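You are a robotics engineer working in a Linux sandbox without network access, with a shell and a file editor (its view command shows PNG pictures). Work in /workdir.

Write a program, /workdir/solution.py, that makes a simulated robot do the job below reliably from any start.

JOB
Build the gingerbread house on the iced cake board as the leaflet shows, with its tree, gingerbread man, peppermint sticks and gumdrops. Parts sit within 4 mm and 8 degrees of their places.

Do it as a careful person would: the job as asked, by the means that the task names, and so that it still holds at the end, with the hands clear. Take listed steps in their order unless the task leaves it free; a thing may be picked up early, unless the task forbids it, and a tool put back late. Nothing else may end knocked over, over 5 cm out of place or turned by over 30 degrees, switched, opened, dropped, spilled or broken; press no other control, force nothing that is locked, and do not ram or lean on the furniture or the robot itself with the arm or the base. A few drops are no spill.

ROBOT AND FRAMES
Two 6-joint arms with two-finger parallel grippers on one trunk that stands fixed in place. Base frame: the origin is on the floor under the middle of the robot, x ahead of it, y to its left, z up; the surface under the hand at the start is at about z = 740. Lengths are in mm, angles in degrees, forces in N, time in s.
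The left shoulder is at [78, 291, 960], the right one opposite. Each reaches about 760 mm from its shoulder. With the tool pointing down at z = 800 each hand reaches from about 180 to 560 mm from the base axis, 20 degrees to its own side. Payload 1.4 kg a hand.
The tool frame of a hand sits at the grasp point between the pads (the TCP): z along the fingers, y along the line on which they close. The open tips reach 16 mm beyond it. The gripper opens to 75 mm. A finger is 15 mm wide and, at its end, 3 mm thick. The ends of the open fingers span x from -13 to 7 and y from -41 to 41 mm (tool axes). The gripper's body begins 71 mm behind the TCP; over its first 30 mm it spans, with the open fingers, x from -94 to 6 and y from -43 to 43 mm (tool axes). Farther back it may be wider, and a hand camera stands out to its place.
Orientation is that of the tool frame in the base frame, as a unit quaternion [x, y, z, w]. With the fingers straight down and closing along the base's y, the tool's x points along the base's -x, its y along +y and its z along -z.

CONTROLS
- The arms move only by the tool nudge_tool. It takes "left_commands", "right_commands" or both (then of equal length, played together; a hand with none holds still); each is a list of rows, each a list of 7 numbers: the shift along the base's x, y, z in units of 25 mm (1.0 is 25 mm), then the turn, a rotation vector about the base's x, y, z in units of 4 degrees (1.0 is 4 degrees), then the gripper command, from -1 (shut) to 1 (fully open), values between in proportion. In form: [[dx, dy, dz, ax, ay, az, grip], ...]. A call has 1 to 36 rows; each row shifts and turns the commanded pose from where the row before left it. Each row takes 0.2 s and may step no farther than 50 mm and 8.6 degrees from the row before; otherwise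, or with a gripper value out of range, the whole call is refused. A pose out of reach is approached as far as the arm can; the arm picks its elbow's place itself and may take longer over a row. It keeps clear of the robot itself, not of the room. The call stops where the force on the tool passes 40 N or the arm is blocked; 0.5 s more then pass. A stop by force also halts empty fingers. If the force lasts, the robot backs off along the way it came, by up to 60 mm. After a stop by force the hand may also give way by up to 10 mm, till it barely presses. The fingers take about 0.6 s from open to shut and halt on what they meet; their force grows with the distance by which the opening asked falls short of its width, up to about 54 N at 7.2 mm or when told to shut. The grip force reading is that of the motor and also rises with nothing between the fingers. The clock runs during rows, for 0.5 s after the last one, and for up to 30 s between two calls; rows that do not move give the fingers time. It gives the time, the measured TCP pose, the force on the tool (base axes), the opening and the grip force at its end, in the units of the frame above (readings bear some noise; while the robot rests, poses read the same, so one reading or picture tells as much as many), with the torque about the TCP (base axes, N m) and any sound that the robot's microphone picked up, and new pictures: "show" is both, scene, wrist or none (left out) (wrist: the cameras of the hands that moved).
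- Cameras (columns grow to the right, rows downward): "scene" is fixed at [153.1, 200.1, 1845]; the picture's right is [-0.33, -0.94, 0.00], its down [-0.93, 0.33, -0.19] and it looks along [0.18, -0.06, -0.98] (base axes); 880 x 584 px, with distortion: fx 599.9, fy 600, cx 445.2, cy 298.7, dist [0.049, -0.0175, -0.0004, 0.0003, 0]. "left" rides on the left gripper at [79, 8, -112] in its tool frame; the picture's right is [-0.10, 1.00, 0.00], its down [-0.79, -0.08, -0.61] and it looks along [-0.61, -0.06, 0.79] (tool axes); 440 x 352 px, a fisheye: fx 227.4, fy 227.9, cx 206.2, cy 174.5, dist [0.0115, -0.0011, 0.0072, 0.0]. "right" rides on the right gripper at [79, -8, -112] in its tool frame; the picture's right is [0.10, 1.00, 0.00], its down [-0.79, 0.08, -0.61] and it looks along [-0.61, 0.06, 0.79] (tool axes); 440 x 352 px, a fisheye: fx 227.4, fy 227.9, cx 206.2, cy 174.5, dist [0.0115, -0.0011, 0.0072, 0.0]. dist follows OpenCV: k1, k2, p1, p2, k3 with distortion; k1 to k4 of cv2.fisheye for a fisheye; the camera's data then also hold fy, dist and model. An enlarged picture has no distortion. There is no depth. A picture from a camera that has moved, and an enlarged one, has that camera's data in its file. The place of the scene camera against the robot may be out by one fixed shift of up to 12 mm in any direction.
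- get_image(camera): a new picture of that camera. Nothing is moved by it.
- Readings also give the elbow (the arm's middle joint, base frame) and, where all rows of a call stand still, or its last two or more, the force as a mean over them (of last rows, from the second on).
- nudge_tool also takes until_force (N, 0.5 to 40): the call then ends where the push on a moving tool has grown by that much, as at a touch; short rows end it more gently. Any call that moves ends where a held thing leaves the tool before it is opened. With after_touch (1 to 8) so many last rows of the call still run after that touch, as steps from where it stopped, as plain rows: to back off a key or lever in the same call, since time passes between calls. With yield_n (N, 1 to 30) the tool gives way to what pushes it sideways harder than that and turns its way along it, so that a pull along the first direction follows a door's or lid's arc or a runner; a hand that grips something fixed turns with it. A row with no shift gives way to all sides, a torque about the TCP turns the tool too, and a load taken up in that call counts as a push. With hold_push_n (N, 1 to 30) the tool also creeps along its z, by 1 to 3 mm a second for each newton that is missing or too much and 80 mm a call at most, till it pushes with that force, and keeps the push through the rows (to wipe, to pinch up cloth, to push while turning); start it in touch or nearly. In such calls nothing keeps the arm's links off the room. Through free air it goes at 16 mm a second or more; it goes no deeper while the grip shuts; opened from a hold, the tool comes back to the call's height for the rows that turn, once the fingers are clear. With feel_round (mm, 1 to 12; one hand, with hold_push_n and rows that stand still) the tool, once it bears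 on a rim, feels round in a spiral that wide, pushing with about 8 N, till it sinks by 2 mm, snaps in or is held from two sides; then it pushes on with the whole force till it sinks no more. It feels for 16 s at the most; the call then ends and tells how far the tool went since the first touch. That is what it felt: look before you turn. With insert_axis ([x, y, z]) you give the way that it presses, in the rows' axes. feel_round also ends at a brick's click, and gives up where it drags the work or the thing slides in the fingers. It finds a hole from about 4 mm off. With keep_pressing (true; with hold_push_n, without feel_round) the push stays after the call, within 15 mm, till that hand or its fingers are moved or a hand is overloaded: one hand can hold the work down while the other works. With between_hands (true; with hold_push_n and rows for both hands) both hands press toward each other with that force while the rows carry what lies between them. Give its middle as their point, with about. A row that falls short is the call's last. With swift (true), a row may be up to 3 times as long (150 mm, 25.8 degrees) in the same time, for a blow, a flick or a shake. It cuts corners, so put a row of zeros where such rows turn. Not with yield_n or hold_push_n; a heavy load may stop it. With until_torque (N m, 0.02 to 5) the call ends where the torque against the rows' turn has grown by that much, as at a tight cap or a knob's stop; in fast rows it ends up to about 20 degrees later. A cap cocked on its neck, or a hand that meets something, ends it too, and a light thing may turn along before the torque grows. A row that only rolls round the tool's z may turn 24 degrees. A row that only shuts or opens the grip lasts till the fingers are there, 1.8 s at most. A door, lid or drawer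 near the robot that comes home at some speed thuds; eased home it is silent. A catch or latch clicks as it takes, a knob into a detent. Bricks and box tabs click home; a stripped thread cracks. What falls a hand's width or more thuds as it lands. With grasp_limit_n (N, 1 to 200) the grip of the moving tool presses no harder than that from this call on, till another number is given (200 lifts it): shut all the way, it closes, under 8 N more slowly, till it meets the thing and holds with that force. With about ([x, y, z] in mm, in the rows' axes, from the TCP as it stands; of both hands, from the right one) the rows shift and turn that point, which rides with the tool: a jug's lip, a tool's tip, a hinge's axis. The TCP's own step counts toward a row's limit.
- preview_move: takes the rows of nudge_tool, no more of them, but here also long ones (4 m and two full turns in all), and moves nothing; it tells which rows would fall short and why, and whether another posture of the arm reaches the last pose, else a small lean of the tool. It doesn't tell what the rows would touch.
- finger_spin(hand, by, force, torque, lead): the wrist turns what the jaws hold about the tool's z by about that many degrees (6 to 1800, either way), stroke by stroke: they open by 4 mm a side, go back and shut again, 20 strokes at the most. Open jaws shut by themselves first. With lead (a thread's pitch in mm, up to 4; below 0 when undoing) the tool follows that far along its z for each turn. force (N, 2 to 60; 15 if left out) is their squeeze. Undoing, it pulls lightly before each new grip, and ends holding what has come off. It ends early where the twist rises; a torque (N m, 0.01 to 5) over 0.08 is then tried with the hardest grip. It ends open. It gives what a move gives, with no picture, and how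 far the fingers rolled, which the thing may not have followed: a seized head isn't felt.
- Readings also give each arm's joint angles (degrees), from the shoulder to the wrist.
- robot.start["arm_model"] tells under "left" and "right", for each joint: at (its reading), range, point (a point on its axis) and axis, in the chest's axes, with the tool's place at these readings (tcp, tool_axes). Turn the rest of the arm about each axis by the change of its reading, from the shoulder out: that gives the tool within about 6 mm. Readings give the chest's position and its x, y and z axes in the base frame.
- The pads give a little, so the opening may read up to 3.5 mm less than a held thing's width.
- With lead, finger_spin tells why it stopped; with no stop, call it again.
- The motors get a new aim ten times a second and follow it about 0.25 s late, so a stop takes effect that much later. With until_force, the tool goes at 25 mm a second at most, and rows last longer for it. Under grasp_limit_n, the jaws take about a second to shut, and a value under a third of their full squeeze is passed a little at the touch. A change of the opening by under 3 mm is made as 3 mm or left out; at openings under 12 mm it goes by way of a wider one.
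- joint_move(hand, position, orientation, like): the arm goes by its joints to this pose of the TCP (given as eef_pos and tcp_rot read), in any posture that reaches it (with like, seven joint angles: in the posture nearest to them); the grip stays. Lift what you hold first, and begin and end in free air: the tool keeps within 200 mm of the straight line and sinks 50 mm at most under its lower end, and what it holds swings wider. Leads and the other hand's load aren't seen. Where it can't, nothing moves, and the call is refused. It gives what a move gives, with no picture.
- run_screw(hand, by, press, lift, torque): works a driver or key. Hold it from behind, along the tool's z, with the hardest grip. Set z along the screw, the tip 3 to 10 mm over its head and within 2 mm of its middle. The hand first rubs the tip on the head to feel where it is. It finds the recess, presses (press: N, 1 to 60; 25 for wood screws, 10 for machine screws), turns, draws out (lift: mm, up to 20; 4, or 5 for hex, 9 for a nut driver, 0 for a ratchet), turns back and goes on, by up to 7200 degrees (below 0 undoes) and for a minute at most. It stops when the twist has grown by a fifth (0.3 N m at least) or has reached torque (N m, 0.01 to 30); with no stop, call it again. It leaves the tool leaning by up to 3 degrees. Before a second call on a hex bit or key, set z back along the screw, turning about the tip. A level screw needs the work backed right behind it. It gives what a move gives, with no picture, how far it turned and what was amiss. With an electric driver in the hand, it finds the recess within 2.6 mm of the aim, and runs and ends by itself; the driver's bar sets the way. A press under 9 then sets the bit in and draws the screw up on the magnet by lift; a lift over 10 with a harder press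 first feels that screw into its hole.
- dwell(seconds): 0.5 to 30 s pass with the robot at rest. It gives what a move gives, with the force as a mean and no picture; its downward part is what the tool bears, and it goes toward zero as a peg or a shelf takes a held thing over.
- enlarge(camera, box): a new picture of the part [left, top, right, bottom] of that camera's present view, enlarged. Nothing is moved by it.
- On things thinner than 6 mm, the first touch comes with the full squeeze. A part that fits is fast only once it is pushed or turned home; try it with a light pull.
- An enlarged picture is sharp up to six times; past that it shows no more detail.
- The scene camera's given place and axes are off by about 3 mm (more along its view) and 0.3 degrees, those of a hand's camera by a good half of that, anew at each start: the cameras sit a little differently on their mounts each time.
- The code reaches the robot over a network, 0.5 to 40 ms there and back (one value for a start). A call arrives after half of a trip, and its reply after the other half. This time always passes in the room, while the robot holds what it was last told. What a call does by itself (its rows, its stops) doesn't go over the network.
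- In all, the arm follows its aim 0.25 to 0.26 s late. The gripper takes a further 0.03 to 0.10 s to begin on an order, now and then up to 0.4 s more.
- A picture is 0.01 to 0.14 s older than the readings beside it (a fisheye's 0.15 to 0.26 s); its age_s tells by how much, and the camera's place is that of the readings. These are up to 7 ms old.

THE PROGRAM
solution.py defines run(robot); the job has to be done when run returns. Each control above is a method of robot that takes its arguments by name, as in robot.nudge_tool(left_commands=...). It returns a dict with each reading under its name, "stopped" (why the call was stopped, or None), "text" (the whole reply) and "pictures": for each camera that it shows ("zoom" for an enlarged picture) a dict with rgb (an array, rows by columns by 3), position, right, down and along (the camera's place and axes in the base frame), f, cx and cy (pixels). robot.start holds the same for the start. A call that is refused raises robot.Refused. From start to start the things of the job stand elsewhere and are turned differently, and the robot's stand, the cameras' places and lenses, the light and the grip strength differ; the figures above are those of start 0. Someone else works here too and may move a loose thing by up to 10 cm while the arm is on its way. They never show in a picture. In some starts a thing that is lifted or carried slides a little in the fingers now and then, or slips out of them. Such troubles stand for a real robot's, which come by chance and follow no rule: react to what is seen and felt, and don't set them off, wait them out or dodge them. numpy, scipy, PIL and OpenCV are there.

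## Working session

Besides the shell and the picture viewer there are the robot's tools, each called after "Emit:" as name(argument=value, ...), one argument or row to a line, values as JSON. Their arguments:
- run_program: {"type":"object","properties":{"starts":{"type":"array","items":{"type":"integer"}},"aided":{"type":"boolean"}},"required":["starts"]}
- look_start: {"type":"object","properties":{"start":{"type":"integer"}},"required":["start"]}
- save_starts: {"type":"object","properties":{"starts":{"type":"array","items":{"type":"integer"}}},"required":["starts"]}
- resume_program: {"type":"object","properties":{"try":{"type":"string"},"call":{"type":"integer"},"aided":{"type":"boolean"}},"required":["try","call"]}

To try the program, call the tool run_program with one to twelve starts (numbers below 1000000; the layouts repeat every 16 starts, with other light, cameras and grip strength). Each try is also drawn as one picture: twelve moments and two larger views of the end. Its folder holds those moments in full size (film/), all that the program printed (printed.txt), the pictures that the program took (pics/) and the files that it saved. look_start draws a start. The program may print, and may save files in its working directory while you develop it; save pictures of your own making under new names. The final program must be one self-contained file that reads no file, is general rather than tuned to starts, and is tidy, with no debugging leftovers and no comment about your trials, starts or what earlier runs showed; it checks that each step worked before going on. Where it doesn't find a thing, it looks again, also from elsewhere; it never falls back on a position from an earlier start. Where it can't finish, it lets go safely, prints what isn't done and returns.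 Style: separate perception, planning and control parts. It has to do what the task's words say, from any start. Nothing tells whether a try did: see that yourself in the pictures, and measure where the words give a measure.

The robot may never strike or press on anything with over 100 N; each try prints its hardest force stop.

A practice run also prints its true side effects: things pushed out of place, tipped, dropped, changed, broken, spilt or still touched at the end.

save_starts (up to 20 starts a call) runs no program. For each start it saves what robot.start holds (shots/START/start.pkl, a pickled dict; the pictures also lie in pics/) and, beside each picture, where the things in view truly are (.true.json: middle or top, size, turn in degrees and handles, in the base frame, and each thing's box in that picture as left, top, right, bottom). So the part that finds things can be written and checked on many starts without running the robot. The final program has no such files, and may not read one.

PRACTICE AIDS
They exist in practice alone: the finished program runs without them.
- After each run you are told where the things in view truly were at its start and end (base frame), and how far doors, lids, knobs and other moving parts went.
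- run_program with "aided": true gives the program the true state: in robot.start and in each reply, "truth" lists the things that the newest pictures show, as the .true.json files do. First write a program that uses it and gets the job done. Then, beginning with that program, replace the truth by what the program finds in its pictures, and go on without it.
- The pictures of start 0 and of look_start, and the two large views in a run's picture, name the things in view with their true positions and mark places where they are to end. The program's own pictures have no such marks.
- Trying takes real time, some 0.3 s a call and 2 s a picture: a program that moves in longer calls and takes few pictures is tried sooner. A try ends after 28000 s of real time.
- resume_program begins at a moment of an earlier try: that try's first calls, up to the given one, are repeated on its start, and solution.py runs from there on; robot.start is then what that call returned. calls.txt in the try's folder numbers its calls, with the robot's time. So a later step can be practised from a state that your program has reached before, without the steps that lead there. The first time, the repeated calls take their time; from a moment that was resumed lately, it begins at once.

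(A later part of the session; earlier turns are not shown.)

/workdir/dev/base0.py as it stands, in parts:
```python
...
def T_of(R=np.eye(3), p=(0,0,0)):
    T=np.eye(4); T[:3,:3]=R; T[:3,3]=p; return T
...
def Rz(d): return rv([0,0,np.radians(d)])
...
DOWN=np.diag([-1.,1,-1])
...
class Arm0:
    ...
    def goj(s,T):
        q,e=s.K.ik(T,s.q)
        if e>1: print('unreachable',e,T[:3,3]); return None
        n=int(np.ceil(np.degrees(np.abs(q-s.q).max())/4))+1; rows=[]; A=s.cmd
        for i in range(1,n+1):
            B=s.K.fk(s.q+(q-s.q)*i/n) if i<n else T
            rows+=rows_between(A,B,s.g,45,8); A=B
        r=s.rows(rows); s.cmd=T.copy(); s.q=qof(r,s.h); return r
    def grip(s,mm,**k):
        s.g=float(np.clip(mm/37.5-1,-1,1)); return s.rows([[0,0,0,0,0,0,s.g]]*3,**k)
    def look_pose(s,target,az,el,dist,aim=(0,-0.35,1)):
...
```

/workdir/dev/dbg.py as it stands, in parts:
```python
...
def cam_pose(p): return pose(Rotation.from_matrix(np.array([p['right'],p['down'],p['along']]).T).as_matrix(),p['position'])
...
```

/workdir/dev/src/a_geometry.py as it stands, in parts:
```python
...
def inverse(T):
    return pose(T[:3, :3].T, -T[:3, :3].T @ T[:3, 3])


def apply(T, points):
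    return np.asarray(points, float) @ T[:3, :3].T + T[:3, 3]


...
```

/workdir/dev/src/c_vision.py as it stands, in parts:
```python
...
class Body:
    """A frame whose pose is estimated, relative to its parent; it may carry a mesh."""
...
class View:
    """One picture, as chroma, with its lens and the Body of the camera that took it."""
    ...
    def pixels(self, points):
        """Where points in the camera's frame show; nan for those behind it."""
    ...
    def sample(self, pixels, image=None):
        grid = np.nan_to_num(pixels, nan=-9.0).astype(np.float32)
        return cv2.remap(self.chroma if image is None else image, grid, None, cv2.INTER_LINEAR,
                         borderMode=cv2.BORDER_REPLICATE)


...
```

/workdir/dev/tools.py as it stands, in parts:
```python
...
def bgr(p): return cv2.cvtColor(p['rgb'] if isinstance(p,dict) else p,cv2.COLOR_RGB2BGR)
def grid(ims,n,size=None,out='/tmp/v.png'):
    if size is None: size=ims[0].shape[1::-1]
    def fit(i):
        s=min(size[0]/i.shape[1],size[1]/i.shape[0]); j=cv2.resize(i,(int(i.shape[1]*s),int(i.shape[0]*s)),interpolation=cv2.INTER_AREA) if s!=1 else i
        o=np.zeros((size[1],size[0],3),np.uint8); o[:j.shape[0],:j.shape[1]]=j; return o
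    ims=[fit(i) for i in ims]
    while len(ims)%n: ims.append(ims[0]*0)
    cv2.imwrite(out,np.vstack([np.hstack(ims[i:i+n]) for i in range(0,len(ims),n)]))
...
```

```bash
cd /workdir/dev; cat parts_param.py shape.py tools.py dbg.py base0.py; cat /tmp/t3.py; cat /tmp/t5.py
```

```text
from shape import *
P=dict(t=6,wl=62,wh=62,wsx=48,wsw=4.25,wsz=31,wc=1.5,wcz=4,
 gw=57,ge=64.3,gp=107,gsx=43.5,gsw=4.25,gsz=33,gc=1.5,gcz=4,ta=33,tb=47,th=8,tt=1.5,dw=16.5,dz=37,
 tr0=27,tz0=11,tr1=31,tr2=17.5,tz2=37,tr3=24,tr4=13.5,tz4=61,tr5=17.5,tr6=9,tz6=82,tsw=4,tsz=41,tsz2=42,tc=1.5,tcz=4,tr7=9,
 mh=10,mhz=50,mn=10,maz=36,mar=6.2,max_=16.3,mb=9.5,mbz=26,mf=17,ml=1.5,mlz=16,dr=15,dh=35,
 ra=70,rl=98,rb=36,rh=8,rra=66,rrb=32,ry0=3.75,ry1=10,rrh=17,
 rx=41,ry=66,kr=10.5,kr2=9.6,kz2=15,kr3=7.2,kz3=21,kr4=4,kz4=24,kh=25,sx=9,sw=4.25,sy=48,
 cx=16,cy=13,cz=43,cn=12,cX=18,cY=15,cZ=47,hx=40,hy=20,hz=18,sr=5)
def build(P):
    globals().update({'_'+k:v for k,v in P.items()}); M={}
    M['wall']=plate(mirrored([(_wl,0),(_wl,_wh),(_wsx+_wsw+_wc,_wh),(_wsx+_wsw,_wh-_wcz),(_wsx+_wsw,_wsz),(_wsx-_wsw,_wsz),(_wsx-_wsw,_wh-_wcz),(_wsx-_wsw-_wc,_wh)]),_t,BROWN)
    d=unit([_gw,_ge-_gp]); n=np.array([-d[1],d[0]]); pk=np.array([0,_gp])
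    half=[(_gsx-_gsw-_gc,0),(_gsx-_gsw,_gcz),(_gsx-_gsw,_gsz),(_gsx+_gsw,_gsz),(_gsx+_gsw,_gcz),(_gsx+_gsw+_gc,0),(_gw,0),(_gw,_ge),pk+_tb*d,pk+_tb*d+n*_th*.6,pk+(_tb-_tt)*d+n*_th,pk+(_ta+_tt)*d+n*_th,pk+_ta*d+n*_th*.6,pk+_ta*d,pk]
    half=[tuple(p) for p in half]
    M['window']=plate(mirrored(half),_t,BROWN); M['doorway']=plate(mirrored(arc(0,_dz,_dw,75,0,6)+[(_dw,0)]+half),_t,BROWN)
    tr=[(_tr0,0),(_tr0,_tz0),(_tr1,_tz0),(_tr2,_tz2),(_tr3,_tz2),(_tr4,_tz4),(_tr5,_tz4)]
    M['tree1']=plate(mirrored(tr+[(_tr6,_tz6),(_tsw+_tc,_tz6),(_tsw,_tz6-_tcz),(_tsw,_tsz)]),_t,BROWN)
    M['tree2']=plate(mirrored([(_tsw,_tsz2),(_tsw,_tcz),(_tsw+_tc,0)]+tr+[(_tr7,_tz6)]),_t,BROWN)
    M['man']=plate(mirrored([(0,_mlz),(_ml,0),(_mf,0),(_mb,_mbz),(_mb,_maz-_mar)]+arc(_max_,_maz,_mar,-90,90,5)+arc(0,_mhz,_mh,-50,90,6)),_t,BROWN)
    M['door']=plate(mirrored([(_dr,0)]+arc(0,_dh,_dr,0,90,5)),_t,BROWN)
    for k,w,r in (('rackA',_ra,_rra),('rackB',_rb,_rrb)):
        M[k]=joined([block((-w,-_rl,0),(w,_rl,_rh),TEAL)]+[block((-r,y+a,_rh),(r,y+b,_rrh),TEAL) for y in (-78,-26,26,78) for a,b in ((_ry0,_ry1),(-_ry1,-_ry0))])
    halfroof=prism([(0.,-_ry),(_rx,-_ry),(_rx,_ry),(0,_ry),(0,_sy+_sw),(_sx,_sy+_sw),(_sx,_sy-_sw),(0,_sy-_sw),(0,-_sy+_sw),(_sx,-_sy+_sw),(_sx,-_sy-_sw),(0,-_sy-_sw)],0,_t,BROWN)
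    dome=lambda c,z: lathe([(0,z),(_kr,z),(_kr2,z+_kz2-6),(_kr3,z+_kz3-6),(_kr4,z+_kz4-6),(0,z+_kh-6)],c)
    M['roof']=halfroof+halfroof.moved(turn(Z,180))+dome(ORANGE,_t)
    M['red']=dome(RED,0); M['green']=dome(GREEN,0)
    M['chimney']=plate(mirrored([(0,_cn),(_cx,0),(_cx,_cz)]),2*_cy,BROWN)+block((-_cX,-_cY,_cz),(_cX,_cY,_cZ),SNOW)
    M['holder']=block((-_hx,-_hy,0),(_hx,_hy,_hz),WOOD)
    return M
KINDS={1:'wall',5:'wall',2:'doorway',6:'window',3:'tree1',7:'tree2',9:'door',10:'man',4:'roof',8:'roof',11:'chimney',14:'red',15:'green'}
def truth_bodies(t,M):
    Pz=lambda x: shift(*x['centre'][:2],x['foot_top_z'][0])@turn(Z,x['yaw'])
    B={}
    def mk(name,kind,T,parent=None):
        b=Body(name,T,M[kind],parent); b.kind=kind; B[name]=b; return b
    for r,ids in (('rackA',(1,5,2,6)),('rackB',(9,10,3,7))):
        c=np.array([t[i]['centre'][:2] for i in ids]); d=c[3]-c[0]
        R=mk(r,r,shift(*c.mean(0),740)@turn(Z,np.degrees(np.arctan2(d[1],d[0]))-90))
        for i,y in zip(ids,(-78,-26,26,78)): mk(f'{KINDS[i]}{i}',KINDS[i],shift(0,y,8),R)
    for i in (4,8,11,14,15): mk(f'{KINDS[i]}{i}',KINDS[i],Pz(t[i]))
    mk('holder','holder',shift(*(np.array(t[12]['centre'][:2])+t[13]['centre'][:2])/2,740)@turn(Z,t[12]['yaw']))
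    return B
from dbg import *
def anchors(o):
    """for each outline point: two flat triangle-vertex indices and a fraction"""
    m=o.body.mesh; a,b=m.ends[:,0],m.ends[:,1]; d=b-a
    t=np.clip(np.einsum('nkc,kc->nk',o.points[:,None]-a,d)/np.sum(d*d,1),0,1)
    k=np.linalg.norm(a+t[...,None]*d-o.points[:,None],axis=2).argmin(1)
    from scipy.spatial import cKDTree
    tr=cKDTree(m.triangles.reshape(-1,3))
    return tr.query(a[k])[1],tr.query(b[k])[1],t[np.arange(len(k)),k][:,None]
def refine(build,P,sig,scenes,rounds=4,reaches=(6,3),verbose=True):
    """build(P)->{kind:mesh}; scenes: list of (views,watched,others,free); bodies need .kind"""
    names=[k for k in P if sig.get(k,sig['*'])>0]; P0=dict(P); S=np.array([sig.get(k,sig['*']) for k in names])
    for it in range(rounds):
        M=build(P); D={}
        for k in names:
            M2=build({**P,k:P[k]+0.01})
            D[k]={n:(M2[n].triangles-M[n].triangles).reshape(-1,3)/0.01 for n in M if M2[n].triangles.shape==M[n].triangles.shape and np.abs(M2[n].triangles-M[n].triangles).max()<0.2}
        H=np.diag(1/S**2); g=np.array([P[k]-P0[k] for k in names])/S**2; fits=[]; allm=[]
        for views,watched,others,free in scenes:
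            for b in watched+others:
                if getattr(b,'kind',None) in M: b.mesh=M[b.kind]
            f=Fit(views,watched,others,free,reaches); fits.append(f)
            n=6*len(f.free); Hs=np.zeros((n+len(names),)*2); Hs[:n,:n]=f.prior; gs=np.zeros(n+len(names))
            for o in f.outlines:
                miss=o.misses(); w=o.weight/(1+(miss/(2.5 if it<rounds-2 else 1.2))**2)**2/4; J=np.zeros((len(miss),n+len(names))); allm+=list(miss[o.weight>.3])
                for i,body in enumerate(f.free):
                    s=(body in o.body.chain())-(body in o.view.camera.chain())
                    if s: J[:,6*i:6*i+6]=s*o.slopes(body.world)
                kind=getattr(o.body,'kind',None)
                if kind in M:
                    ia,ib,t=anchors(o); sl=o.slopes(o.body.world)[:,:3]
                    for j,k in enumerate(names):
                        if kind in D[k]: J[:,n+j]=np.sum(sl*(D[k][kind][ia]*(1-t)+D[k][kind][ib]*t),1)
                Hs+=J.T@(J*w[:,None]); gs+=J.T@(w*miss)
            K=Hs[n:,:n]@np.linalg.inv(Hs[:n,:n]); H+=Hs[n:,n:]-K@Hs[:n,n:]; g+=gs[n:]-K@gs[:n]
        d=-np.linalg.solve(H,g)
        for k,x in zip(names,d): P[k]+=x
        if verbose: print(it,'median miss',np.median(np.abs(allm)).round(3),len(allm),'step',np.abs(d).max().round(2))
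    sd=np.sqrt(np.diag(np.linalg.inv(H)))
    print(' '.join(f'{k}={P[k]:.2f}'+(f'(±{s:.1f})' if s>.15 else '') for k,s in zip(names,sd)))
    return P,fits
import numpy as np, cv2, pickle, glob, json
def bgr(p): return cv2.cvtColor(p['rgb'] if isinstance(p,dict) else p,cv2.COLOR_RGB2BGR)
def grid(ims,n,size=None,out='/tmp/v.png'):
    if size is None: size=ims[0].shape[1::-1]
    def fit(i):
        s=min(size[0]/i.shape[1],size[1]/i.shape[0]); j=cv2.resize(i,(int(i.shape[1]*s),int(i.shape[0]*s)),interpolation=cv2.INTER_AREA) if s!=1 else i
        o=np.zeros((size[1],size[0],3),np.uint8); o[:j.shape[0],:j.shape[1]]=j; return o
    ims=[fit(i) for i in ims]
    while len(ims)%n: ims.append(ims[0]*0)
    cv2.imwrite(out,np.vstack([np.hstack(ims[i:i+n]) for i in range(0,len(ims),n)]))
def rectify(z,O,U,V,ur,vr,s=4,gain=1.5,gridstep=10):
    us=np.arange(ur[0],ur[1],1/s); vs=np.arange(vr[1],vr[0],-1/s)
    P=np.array(O)+us[None,:,None]*np.array(U)+vs[:,None,None]*np.array(V)-z['position']
    x=P@z['right']/(P@z['along'])*z['f']+z['cx']; y=P@z['down']/(P@z['along'])*z['f']+z['cy']
    im=cv2.remap(bgr(z),x.astype('f4'),y.astype('f4'),cv2.INTER_CUBIC)
    im=np.clip(im*gain,0,255).astype('u1'); g=im.copy()
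    if gridstep:
      for u in range(int(np.ceil(ur[0]/gridstep))*gridstep,int(ur[1]),gridstep):
        c=int(round((u-ur[0])*s)); cv2.line(g,(c,0),(c,g.shape[0]),(255,255,0) if u%50 else (0,0,255),1)
        if u%20==0 or s>5: cv2.putText(im,str(u),(c-8,10),0,0.38,(255,255,255),1); cv2.putText(g,str(u),(c-8,10),0,0.38,(255,255,255),1)
      for v in range(int(np.ceil(vr[0]/gridstep))*gridstep,int(vr[1]),gridstep):
        c=int(round((vr[1]-v)*s)); cv2.line(g,(0,c),(g.shape[1],c),(255,255,0) if v%50 else (0,0,255),1)
        if v%20==0 or s>5: cv2.putText(im,str(v),(0,c+4),0,0.38,(255,255,255),1); cv2.putText(g,str(v),(0,c+4),0,0.38,(255,255,255),1)
    return cv2.addWeighted(im,0.7,g,0.3,0)
import sys; sys.path.insert(0,'/workdir/dev/src')
from tools import *
from c_vision import *
def cam_pose(p): return pose(Rotation.from_matrix(np.array([p['right'],p['down'],p['along']]).T).as_matrix(),p['position'])
def draw(fit,view,gain=1.6,s=2):
    im=np.clip(bgr(view.rgb)*gain,0,255).astype('u1'); im=cv2.resize(im,None,fx=s,fy=s,interpolation=cv2.INTER_CUBIC)
    for o in fit.outlines:
        if o.view is not view: continue
        px=view.pixels(apply(inverse(view.camera.world)@o.body.world,o.points)); m=o.misses()
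        for p,mi,w in zip(px,m,o.weight):
            if np.isfinite(p).all():
                cv2.circle(im,tuple(np.round(((p+0.5)*s-0.5)*16).astype(int)),int(12*s),(0,255,0) if w>0.3 and abs(mi)<1.8 else (0,0,255),-1,cv2.LINE_AA,4)
    return im
import numpy as np, cv2, pickle, time
from scipy.spatial.transform import Rotation as Rot
def T_of(R=np.eye(3), p=(0,0,0)):
    T=np.eye(4); T[:3,:3]=R; T[:3,3]=p; return T
def rv(v): return Rot.from_rotvec(v).as_matrix()
def Rz(d): return rv([0,0,np.radians(d)])
def Ry(d): return rv([0,np.radians(d),0])
def Rx(d): return rv([np.radians(d),0,0])
def logR(R): return Rot.from_matrix(R).as_rotvec()
DOWN=np.diag([-1.,1,-1])
def pose(r,h): return T_of(Rot.from_quat(r[h+'_tcp_rot']).as_matrix(), r[h+'_eef_pos'])
class Kin:
    def __init__(s,start,h):
        m=start['arm_model'][h]; k=[0,1,3,4,5,6]
        c=np.array(start['chest position'],float).round(0)
        s.q0=np.radians(np.array(m['at'])[k]); s.lim=np.radians(np.array(m['range'])[k])
        s.pt=np.array(m['point'])[k]+c; s.ax=np.array(m['axis'])[k]; s.ax/=np.linalg.norm(s.ax,axis=1)[:,None]
        s.T0=T_of(Rot.from_matrix(np.array(m['tool_axes']).T).as_matrix(),np.array(m['tcp'])+c)
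    def fk(s,q,jac=False):
        T=np.eye(4); P=[];A=[]
        for i in range(6):
            P.append(T[:3,:3]@s.pt[i]+T[:3,3]);A.append(T[:3,:3]@s.ax[i])
            R=cv2.Rodrigues(s.ax[i]*(q[i]-s.q0[i]))[0]
            T=T@T_of(R,s.pt[i]-R@s.pt[i])
        T=T@s.T0
        if not jac: return T
        P=np.array(P);A=np.array(A)
        return T,np.vstack([np.cross(A,T[:3,3]-P).T,A.T])
    def ik(s,T,q):
        q=q.copy()
        for it in range(60):
            F,J=s.fk(q,True)
            e=np.r_[T[:3,3]-F[:3,3],200*logR(T[:3,:3]@F[:3,:3].T)]
            if np.linalg.norm(e)<0.02: break
            J[3:]*=200
            d=J.T@np.linalg.solve(J@J.T+25*np.eye(6),e)
            d*=min(1,0.3/np.abs(d).max())
            q=np.clip(q+d,s.lim[:,0],s.lim[:,1])
        return q,np.linalg.norm(e)
def qof(r,h): return np.radians(np.array(r[h+'_joint angles'])[[0,1,3,4,5,6]])
def rows_between(A,B,g,step=30,rstep=6):
    d=B[:3,3]-A[:3,3]; w=np.degrees(logR(B[:3,:3]@A[:3,:3].T))
    n=int(max(1,np.ceil(np.linalg.norm(d)/step),np.ceil(np.linalg.norm(w)/rstep)))
    return [[*map(float,d/n/25),*map(float,w/n/4),g]]*n
class Arm0:
    def __init__(s,robot,h):
        s.robot=robot; s.h=h; s.K=Kin(robot.start,h); s.cmd=pose(robot.start,h); s.q=qof(robot.start,h); s.g=1.0; s.r=robot.start
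        c=robot.start['pictures'][h]; s.cam=np.linalg.inv(s.cmd)@T_of(np.array([c['right'],c['down'],c['along']]).T,c['position'])
    def rows(s,rows,**k):
        for i in range(0,len(rows),36):
            s.r=s.robot.nudge_tool(**{s.h+'_commands':rows[i:i+36]},**k)
            if s.r['stopped']: print('STOP',s.r['stopped']); break
        return s.r
    def go(s,T,step=30,**k):
        r=s.rows(rows_between(s.cmd,T,s.g,step),**k); s.cmd=T.copy(); s.q=qof(r,s.h); return r
    def goj(s,T):
        q,e=s.K.ik(T,s.q)
        if e>1: print('unreachable',e,T[:3,3]); return None
        n=int(np.ceil(np.degrees(np.abs(q-s.q).max())/4))+1; rows=[]; A=s.cmd
        for i in range(1,n+1):
            B=s.K.fk(s.q+(q-s.q)*i/n) if i<n else T
            rows+=rows_between(A,B,s.g,45,8); A=B
        r=s.rows(rows); s.cmd=T.copy(); s.q=qof(r,s.h); return r
    def grip(s,mm,**k):
        s.g=float(np.clip(mm/37.5-1,-1,1)); return s.rows([[0,0,0,0,0,0,s.g]]*3,**k)
    def look_pose(s,target,az,el,dist,aim=(0,-0.35,1)):
        # camera looks along azimuth az, el degrees below horizontal; target appears along 'aim' in camera axes
        a=np.array([np.cos(np.radians(az))*np.cos(np.radians(el)),np.sin(np.radians(az))*np.cos(np.radians(el)),-np.sin(np.radians(el))])
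        right=np.array([-np.sin(np.radians(az)),np.cos(np.radians(az)),0]); down=np.cross(a,right)
        Rv=np.array([right,down,a]).T
        aim=np.array(aim)/np.linalg.norm(aim); ang=np.arctan2(aim[1],aim[2])
        Rc=Rv@rv([ang,0,0])
        return T_of(Rc,np.array(target)-a*dist)@np.linalg.inv(s.cam)
import sys; sys.path.insert(0,'/workdir/dev')
from shape import *
P=dict(w=3.5,z1=4,w2=2.4,z2=6.8,h=8,g=7,wx1=-70,wx2=18,wy=25,wl=80,ws=66.5,wsy=25,sl=10,dx=-48,dy=-47,dl=26,dsy=-66.5,mx=-99.5,my=-72.5,ml=29,ms=21,tx=93,ty=45,ta=17,tl=18,ts=31.5,
 s1=-55,s2=3.5,sy=-88,sr0=12,sr1=10,sh=14,sr2=7.5,sr3=5.75,sz3=10,r1=50,r2=83.5,r3=117,ry=-73,rr0=15.5,rr1=15,rr2=13,rr3=12,rh=3.5)
def build(P):
    globals().update({'_'+k:v for k,v in P.items()})
    def bead(x,y,l,yaw): return plate(mirrored([(_w,0),(_w,_z1),(_w2,_z2),(0,_h)]),l,BLUE).moved(shift(x,y)@turn(Z,yaw+90))
    G=(-_g,_g)
    beads=[(x+s,_wy,_wl,90) for x in (_wx1,_wx2) for s in G]+[(x,_wsy+s,_sl,0) for x in (_wx1,_wx2) for s in (-_ws,_ws)]
    beads+=[(_dx+s,_dy,_dl,90) for s in G]+[(_dx,_dsy,_sl,0)]+[(_mx,_my+s,_ml,0) for s in G]+[(_mx+s,_my,_sl,90) for s in (-_ms,_ms)]
    beads+=[(_tx+a,_ty+s,_tl,0) for a in (-_ta,_ta) for s in G]+[(_tx+s,_ty,_sl,90) for s in (-_ts,_ts)]
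    p=[bead(*b) for b in beads]+[lathe([(_sr0,0),(_sr1,_sh),(_sr2,_sh),(_sr3,_sz3),(_sr3,0)],BLUE).moved(shift(x,_sy)) for x in (_s1,_s2)]
    p+=[lathe([(_rr0,0),(_rr1,_rh),(_rr2,_rh),(_rr3,0)],c,20).moved(shift(x,_ry)) for x,c in ((_r1,RED),(_r2,GREEN),(_r3,YELLOW))]
    return {'board':joined(p+[board_pieces()[-1]])}
scenes=[]; M=build(P)
def add(p,zs,t,sp,re):
    board=Body('board',shift(*t[0]['centre'][:2],750)@turn(Z,t[0]['yaw']),M['board']); board.kind='board'
    cam=Body('c',cam_pose(p)); f=Fit([View(p,cam)],[board],[],{cam:sp},re)
    if f.support(board)[1]>0.6: scenes.append(([View(z,cam) for z in zs],[board],[],{cam:(5,5,5,2,2,2)}))
v,t=pickle.load(open('../runs/006_start1/views.pkl','rb'))
for x in v: add(x['p'],x['zs'],t,(5,5,5,3,3,3),(20,14,8,5,3))
for r in (5,6):
    o,t=pickle.load(open(f'z{r}.pkl','rb')); add(o[1][1],[o[1][1]],t,(3,3,3,.2,.2,.2),(8,5,3))
for r in (0,2,9):
    v,t,_=pickle.load(open(f'../runs/007_start{r}/views.pkl','rb'))
    for x in v[::5]: add(x['zs'][0],x['zs'],t,(5,5,5,3,3,3),(30,20,14,8,5,3))
print(len(scenes))
P,fits=refine(build,P,{'*':1.5,'wx1':0,'wx2':0,'wy':0},scenes,5)
pickle.dump(P,open('/tmp/boardP.pkl','wb'))
M=build(P); res={}
for r in (0,2,9):
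    v,t,st=pickle.load(open(f'../runs/007_start{r}/views.pkl','rb')); res[r]=[]
    for x in v:
        board=Body('board',shift(*t[0]['centre'][:2],750)@turn(Z,t[0]['yaw']),M['board'])
        p=x['zs'][0]; cam=Body('c',cam_pose(p)); V=View(p,cam)
        f=Fit([V],[board],[],{cam:(5,5,5,3,3,3)},(36,28,20,14,8,5,3)); f=Fit([V],[board],[],{cam:(15,15,15,3,3,3)},(5,3,3))
        res[r].append(dict(h=x['h'],r=x['r'],cmd=x['cmd'],read=cam_pose(p),true=cam.local,sup=f.support(board),sd=np.sqrt(np.diag(f.covariance(cam)))))
    res[r]=(res[r],{k:v for k,v in st.items() if k!='pictures'},board.local)
    print(np.sort([x['sup'][1] for x in res[r][0]]).round(2)[:25], np.median([x['sd'] for x in res[r][0]],0))
pickle.dump(res,open('calib.pkl','wb'))
import sys; sys.path.insert(0,'/workdir/dev')
from dbg import *
from base0 import Kin,qof
from scipy.optimize import least_squares
np.set_printoptions(suppress=True,linewidth=190,precision=2)
res=pickle.load(open('calib.pkl','rb'))
def frames(K,q):
    T=np.eye(4); out=[]
    for i in range(6):
        P=apply(T,K.pt[i]);A=T[:3,:3]@K.ax[i]; R=rot_exp(K.ax[i]*(q[i]-K.q0[i])); T=T@pose(R,K.pt[i]-R@K.pt[i]); out.append((P,A))
    return out,T@K.T0
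def grav(K,q):
    F,T=frames(K,q); P=[f[0] for f in F]
    com=[(P[0],0),((P[1]+P[2])/2,1.2),((P[2]+P[3])/2,1.0),((P[3]+P[4])/2,.45),(P[5],.4),(apply(T,[-40,0,-95]),.7)]
    return np.array([sum(np.cross(c-P[i],[0,0,-9.81*m])@F[i][1] for c,m in com[i:])/1000 for i in range(6)])
for run,(L,st,Tb) in res.items():
  data={}
  for h in ('left','right'):
    K=Kin(st,h); D=[x for x in L if x['h']==h]
    Q=np.array([qof(x['r'],h) for x in D])
    Tc=np.mean([inverse(K.fk(q))@x['read'] for q,x in zip(Q,D)],0); Tc[:3,:3]=Rotation.from_matrix(Tc[:3,:3]).as_matrix()
    Q=np.array([K.ik(x['read']@inverse(Tc),q)[0] for x,q in zip(D,Q)])
    G=np.array([grav(K,q) for q in Q]); data[h]=(K,D,Q,Tc,G)
  def play(Q,b):
    out=[];y=Q[0].copy()
    for q in Q: y=np.clip(y,q-np.abs(b),q+np.abs(b)); out.append(y-q)
    return np.array(out)*np.sign(b)
  def resid(p,full=False):
    B=Tb@twist_pose(np.r_[p[0:3],0,0,np.radians(p[3])]); sc=1+p[4]/100; out=[]; ee=[]
    for j,h in enumerate(data):
        K,D,Q,Tc,G=data[h]; a=p[5+24*j:29+24*j]
        Qt=Q+np.radians(a[:6])+play(Q,np.radians(a[6:12]))+np.radians(a[12:18])*G
        for n,(x,q) in enumerate(zip(D,Qt)):
            if x['sup'][1]<0.75 or x['sup'][0]<120 or n==0: continue
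            M=inverse(Tb)@x['true']; M[:3,3]*=sc
            Cm=K.fk(q)@Tc@twist_pose(np.r_[a[18:21],np.radians(a[21:24])])
            f=shift(0,-90,270); e=pose_twist(inverse(Cm@f)@B@M@f); e[3:]=np.degrees(e[3:])
            out.append(e/np.array([1,1,1,.3,.3,.3])); ee.append(e)
    pr=np.r_[.4,.4,2,.4,2,np.tile(np.r_[[5]*6,[2]*6,[.5]*6,[1.5]*3,[.2]*3],2)]
    if full: return np.array(ee)
    return np.r_[np.concatenate(out),p/pr]
  p0=np.zeros(53); p0[11:17]=p0[35:41]=0.3
  s=least_squares(resid,p0,loss='soft_l1',max_nfev=15); p=s.x
  print(run,'board',p[:5]); e=resid(p,True); print(' rms',e.std(0),'med',np.median(np.abs(e),0))
  for j in range(2):
    a=p[5+24*j:29+24*j]; print('  off',a[:6],'play',a[6:12],'sag',a[12:18],'cam',a[18:])
print(G.mean(0),G.std(0))
```

View /workdir/start0/pics/000_scene.png

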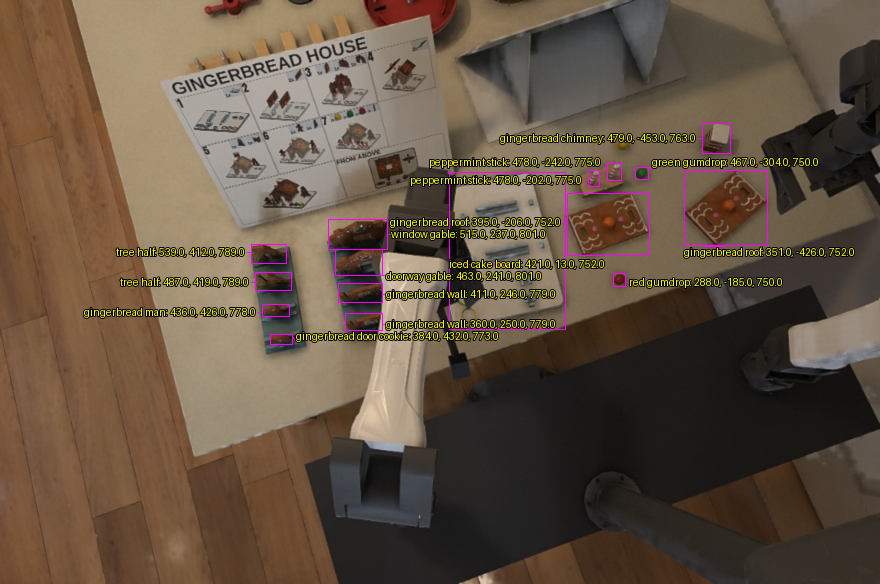

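```bash
cd /workdir/dev; cat > /tmp/a.py <<'E'
import sys; sys.path.insert(0,'/workdir/dev')
from dbg import *
v,t=pickle.load(open('/workdir/runs/006_start1/views.pkl','rb'))
print(len(v), v[0].keys(), len(v[0]['zs']))
ims=[]
for x in v[:6]:
    ims.append(np.clip(bgr(x['p'])*1.5,0,255).astype('u1'))
grid(ims,3)
print({k:(x if k!='rgb' else x.shape) for k,x in v[0]['p'].items()})
print({k:(x if k!='rgb' else x.shape) for k,x in v[0]['zs'][0].items()})
s=pickle.load(open('/workdir/shots/0/start.pkl','rb')); print(s.keys()); print(s['arm_model']['left'])
E
python /tmp/a.py; ls /workdir/runs/005_start5 /workdir/runs/005_start5/pics; ls /workdir/pics
```

```text
4 dict_keys(['h', 'r', 'p', 'zs']) 7
{'position': array([298.5,  99.7, 982.2]), 'right': array([0.4942, 0.8694, 0.0082]), 'down': array([ 0.7923, -0.4543,  0.4074]), 'along': array([ 0.3579, -0.1948, -0.9132]), 'f': 227.4, 'cx': 206.2, 'cy': 174.5, 'fy': 227.9, 'dist': array([ 0.0115, -0.0011,  0.0072,  0.    ]), 'model': 'fisheye', 'age_s': 0.217, 'rgb': (352, 440, 3)}
{'position': array([298.5,  99.7, 982.2]), 'right': array([0.4942, 0.8694, 0.0082]), 'down': array([ 0.7923, -0.4543,  0.4074]), 'along': array([ 0.3579, -0.1948, -0.9132]), 'f': 887.0, 'cx': 522.9, 'cy': 767.6, 'age_s': 0.194, 'rgb': (440, 440, 3)}
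dict_keys(['stopped', 'text', 'clock', 'left_eef_pos', 'left_tcp_rot', 'left_wrist_force', 'left_ft_torque', 'left_finger_gap', 'left_finger_force', 'left_joint angles', 'left_elbow', 'right_eef_pos', 'right_tcp_rot', 'right_wrist_force', 'right_ft_torque', 'right_finger_gap', 'right_finger_force', 'right_joint angles', 'right_elbow', 'chest position', 'chest axes', 'pictures', 'arm_model'])
{'at': [26.77, 8.42, 0.0, 90.96, 80.31, 89.79, 26.18], 'range': [[-148.0, 173.0], [-88.0, 118.0], [0.0, 0.0], [2.0, 175.0], [-88.0, 88.0], [2.0, 178.0], [-118.0, 118.0]], 'point': [[60.0, 300.0, -40.9], [77.8, 291.0, 0.0], [77.8, 291.0, 0.0], [112.4, 273.6, 261.2], [336.9, 160.3, 280.4], [372.5, 142.3, 206.6], [337.4, 159.9, 171.1]], 'axis': [[0.0, 0.0, -1.0], [0.4505, 0.8928, 0.0], [0.0, 0.0, 0.0], [0.4505, 0.8928, 0.0], [0.4505, 0.8928, 0.0], [0.8928, -0.4505, 0.0054], [-0.0031, 0.0057, 1.0]], 'slides': [False, False, False, False, False, False, False], 'tcp': [293.8, 159.6, 40.0], 'tool_axes': [[-0.9999, 0.0104, -0.0032], [0.0104, 0.9999, -0.0057], [0.0031, -0.0057, -1.0]]}
/workdir/runs/005_start5:
calls.txt
film
film.png
pics
printed.txt
solution.py
zooms.pkl

/workdir/runs/005_start5/pics:
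000_left.json
000_left.png
000_right.json
000_right.png
000_scene.json
000_scene.png
003_zoom.json
003_zoom.png
004_zoom.json
004_zoom.png
005_zoom.json
005_zoom.png
006_zoom.json
006_zoom.png
007_zoom.json
007_zoom.png
008_zoom.json
008_zoom.png
009_zoom.json
009_zoom.png
010_zoom.json
010_zoom.png
011_zoom.json
011_zoom.png
012_zoom.json
012_zoom.png
013_zoom.json
013_zoom.png
014_zoom.json
014_zoom.png
015_zoom.json
015_zoom.png
016_zoom.json
016_zoom.png
```

View /tmp/v.png

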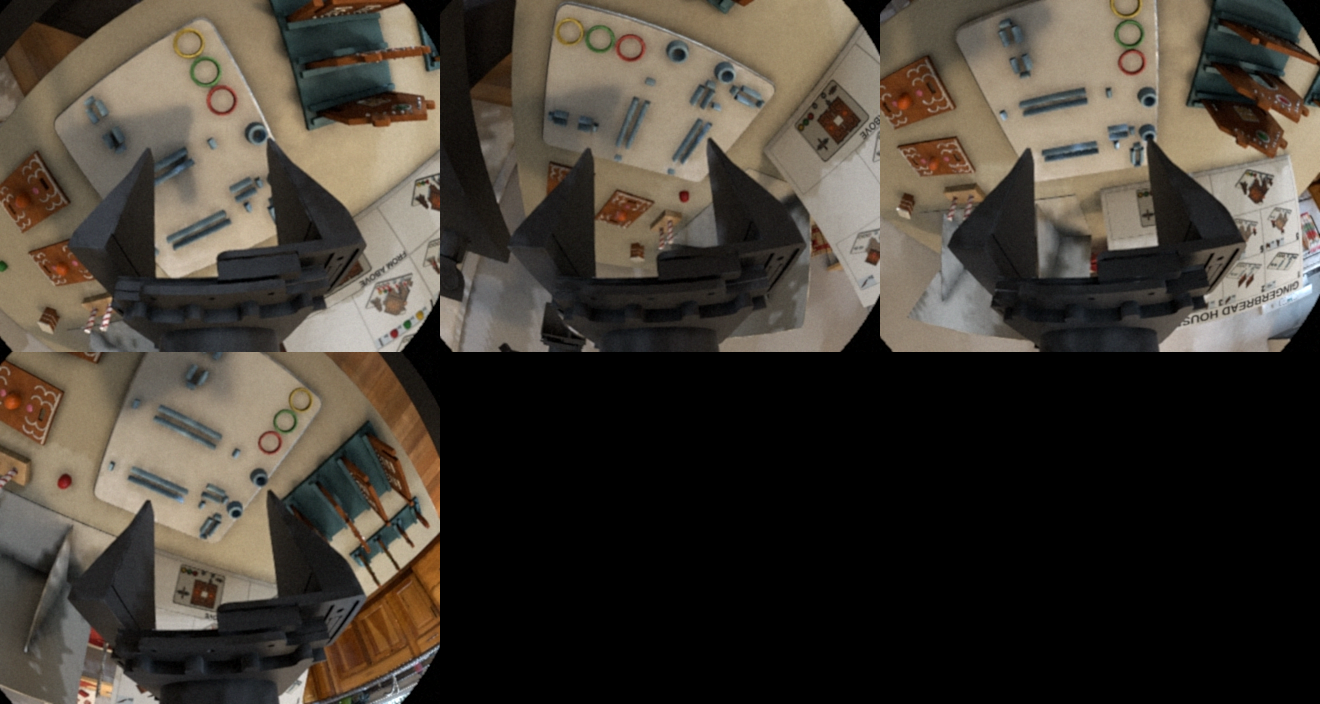

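```bash
cd /workdir; cat dev/base0.py > solution.py; cat >> solution.py <<'E'

def run(robot):
    L,R=Arm0(robot,'left'),Arm0(robot,'right')
    out=[]
    L.goj(T_of(DOWN,(340,120,880)))
    T=R.look_pose((360,120,960),90,15,300)
    R.goj(T)
    def snap(tag):
        p=robot.get_image(camera='right')['pictures']['right']
        z=robot.enlarge(camera='right',box=[116,0,296,180])['pictures']['zoom']
        own=robot.get_image(camera='left')['pictures']['left']
        oz=robot.enlarge(camera='left',box=[126,90,286,250])['pictures']['zoom']
        out.append(dict(tag=tag,p=p,z=z,own=own,oz=oz,r={k:v for k,v in L.r.items() if k!='pictures'}))
    snap('side')
    L.grip(25); snap('side25')
    L.goj(T_of(Rz(-90)@DOWN,(340,160,880))); snap('roll-90')
    L.grip(75); snap('roll-90open')
    L.goj(T_of(Rz(60)@DOWN,(340,120,880))); snap('roll60')
    L.grip(6); snap('shut6')
    L.grip(0); snap('shut')
    pickle.dump(out,open('hand.pkl','wb'))
E
cat > /tmp/a.py <<'E'
import sys; sys.path.insert(0,'/workdir/dev')
from dbg import *
ims=[]
for s in range(16):
    st=pickle.load(open(f'/workdir/shots/{s}/start.pkl','rb')); p=st['pictures']['scene']
    V=View(p,Body('c',cam_pose(p)))
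    ys=np.arange(750,-750,-4.); xs=np.arange(1050,100,-4.)
    P=np.stack(np.broadcast_arrays(xs[:,None],ys[None,:],740.),-1)
    im=V.sample(V.pixels(apply(inverse(V.camera.world),P)),bgr(p)); im=np.clip(im*1.2,0,255).astype('u1')
    for x in range(200,1000,100): cv2.line(im,(0,int((1050-x)/4)),(6,int((1050-x)/4)),(0,0,255),1)
    cv2.putText(im,str(s),(5,15),0,.6,(0,255,255),2); ims.append(im)
grid(ims,4)
E
python /tmp/a.py
```

```text
(no output)
```

Emit:
run_program(
  starts=[0],
  aided=true,
)

```text
start 0: the program ran to its end; ended at 26 s after 37 calls; force stops 0; side effects: none; picture: runs/009_start0/film.png
truly, at the start (base frame, mm): iced cake board middle [421.0, 13.0, 752.0], turned 173.0 degrees; gingerbread wall middle [360.0, 250.0, 779.0], turned -95.0 degrees; doorway gable middle [463.0, 241.0, 801.0], turned -95.0 degrees; tree half middle [487.0, 419.0, 789.0], turned -97.0 degrees; gingerbread roof middle [351.0, -426.0, 752.0], turned -160.0 degrees; gingerbread wall middle [411.0, 246.0, 779.0], turned -95.0 degrees; window gable middle [515.0, 237.0, 801.0], turned -95.0 degrees; tree half middle [539.0, 412.0, 789.0], turned -97.0 degrees; gingerbread roof middle [395.0, -206.0, 752.0], turned 1.0 degrees; gingerbread door cookie middle [384.0, 432.0, 773.0], turned -97.0 degrees; gingerbread man middle [436.0, 426.0, 778.0], turned -97.0 degrees; gingerbread chimney middle [479.0, -453.0, 763.0], turned -34.0 degrees; peppermint stick middle [478.0, -202.0, 775.0], turned -91.0 degrees; peppermint stick middle [478.0, -242.0, 775.0], turned -91.0 degrees; red gumdrop middle [288.0, -185.0, 750.0], turned -28.0 degrees; green gumdrop middle [467.0, -304.0, 750.0], turned -119.0 degrees
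truly, at the end (base frame, mm): iced cake board middle [421.0, 13.0, 752.0], turned 173.0 degrees; gingerbread wall middle [360.0, 250.0, 779.0], turned -95.0 degrees; doorway gable middle [463.0, 241.0, 801.0], turned -95.0 degrees; tree half middle [487.0, 419.0, 789.0], turned -97.0 degrees; gingerbread roof middle [351.0, -426.0, 752.0], turned -160.0 degrees; gingerbread wall middle [411.0, 246.0, 779.0], turned -95.0 degrees; window gable middle [515.0, 237.0, 801.0], turned -95.0 degrees; tree half middle [539.0, 412.0, 789.0], turned -97.0 degrees; gingerbread roof middle [395.0, -206.0, 752.0], turned 1.0 degrees; gingerbread door cookie middle [384.0, 432.0, 773.0], turned -97.0 degrees; gingerbread man middle [436.0, 426.0, 778.0], turned -97.0 degrees; red gumdrop middle [288.0, -185.0, 750.0], turned -28.0 degrees; yellow gumdrop middle [534.0, -294.0, 750.0], turned -125.0 degrees; cookie rack middle [437.0, 244.0, 748.0], turned -95.0 degrees; cookie rack middle [462.0, 422.0, 748.0], turned -97.0 degrees; leaflet middle [698.0, 236.0, 873.0], turned -94.0 degrees
```

View /tmp/v.png

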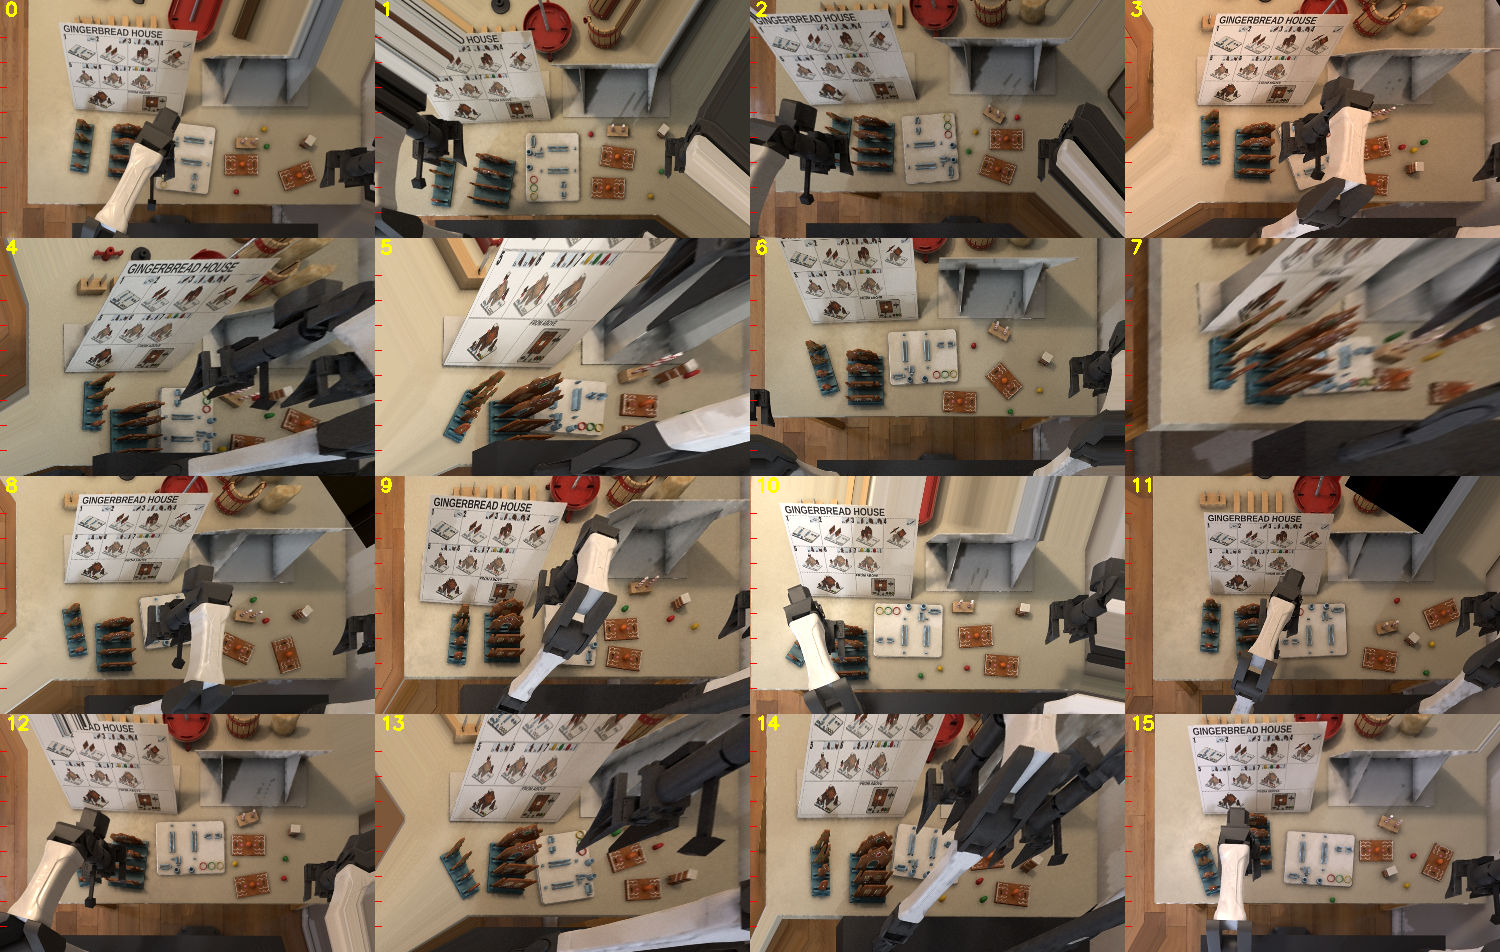

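```bash
cd /workdir; ls runs/009_start0 runs/009_start0/pics | head -20; cat > /tmp/a.py <<'E'
import sys; sys.path.insert(0,'/workdir/dev')
from dbg import *
o=pickle.load(open('/workdir/runs/009_start0/hand.pkl','rb'))
g=lambda p:np.clip((bgr(p)/255.)**0.6*300,0,255).astype('u1')
grid([g(x['z']) for x in o[:6]]+[g(o[i]['oz']) for i in (0,1,5)],3,(440,440))
for x in o: print(x['tag'],x['r']['left_finger_gap'],x['r']['left_finger_force'],x['r']['left_eef_pos'])
E
python /tmp/a.py
```

```text
runs/009_start0:
calls.txt
film
film.png
hand.pkl
pics
printed.txt
solution.py

runs/009_start0/pics:
000_left.json
000_left.png
000_right.json
000_right.png
000_scene.json
000_scene.png
004_right.json
004_right.png
005_zoom.json
005_zoom.png
side 75.0 0.1 [336.8, 121.9, 881.8]
side25 24.8 0.1 [339.3, 120.9, 880.5]
roll-90 24.8 0.2 [338.3, 160.4, 879.6]
roll-90open 74.8 0.0 [338.3, 160.5, 879.6]
roll60 74.8 0.1 [339.2, 120.6, 879.3]
shut6 5.0 0.1 [339.7, 120.3, 879.4]
shut 0.0 40.1 [340.2, 121.0, 879.5]
```

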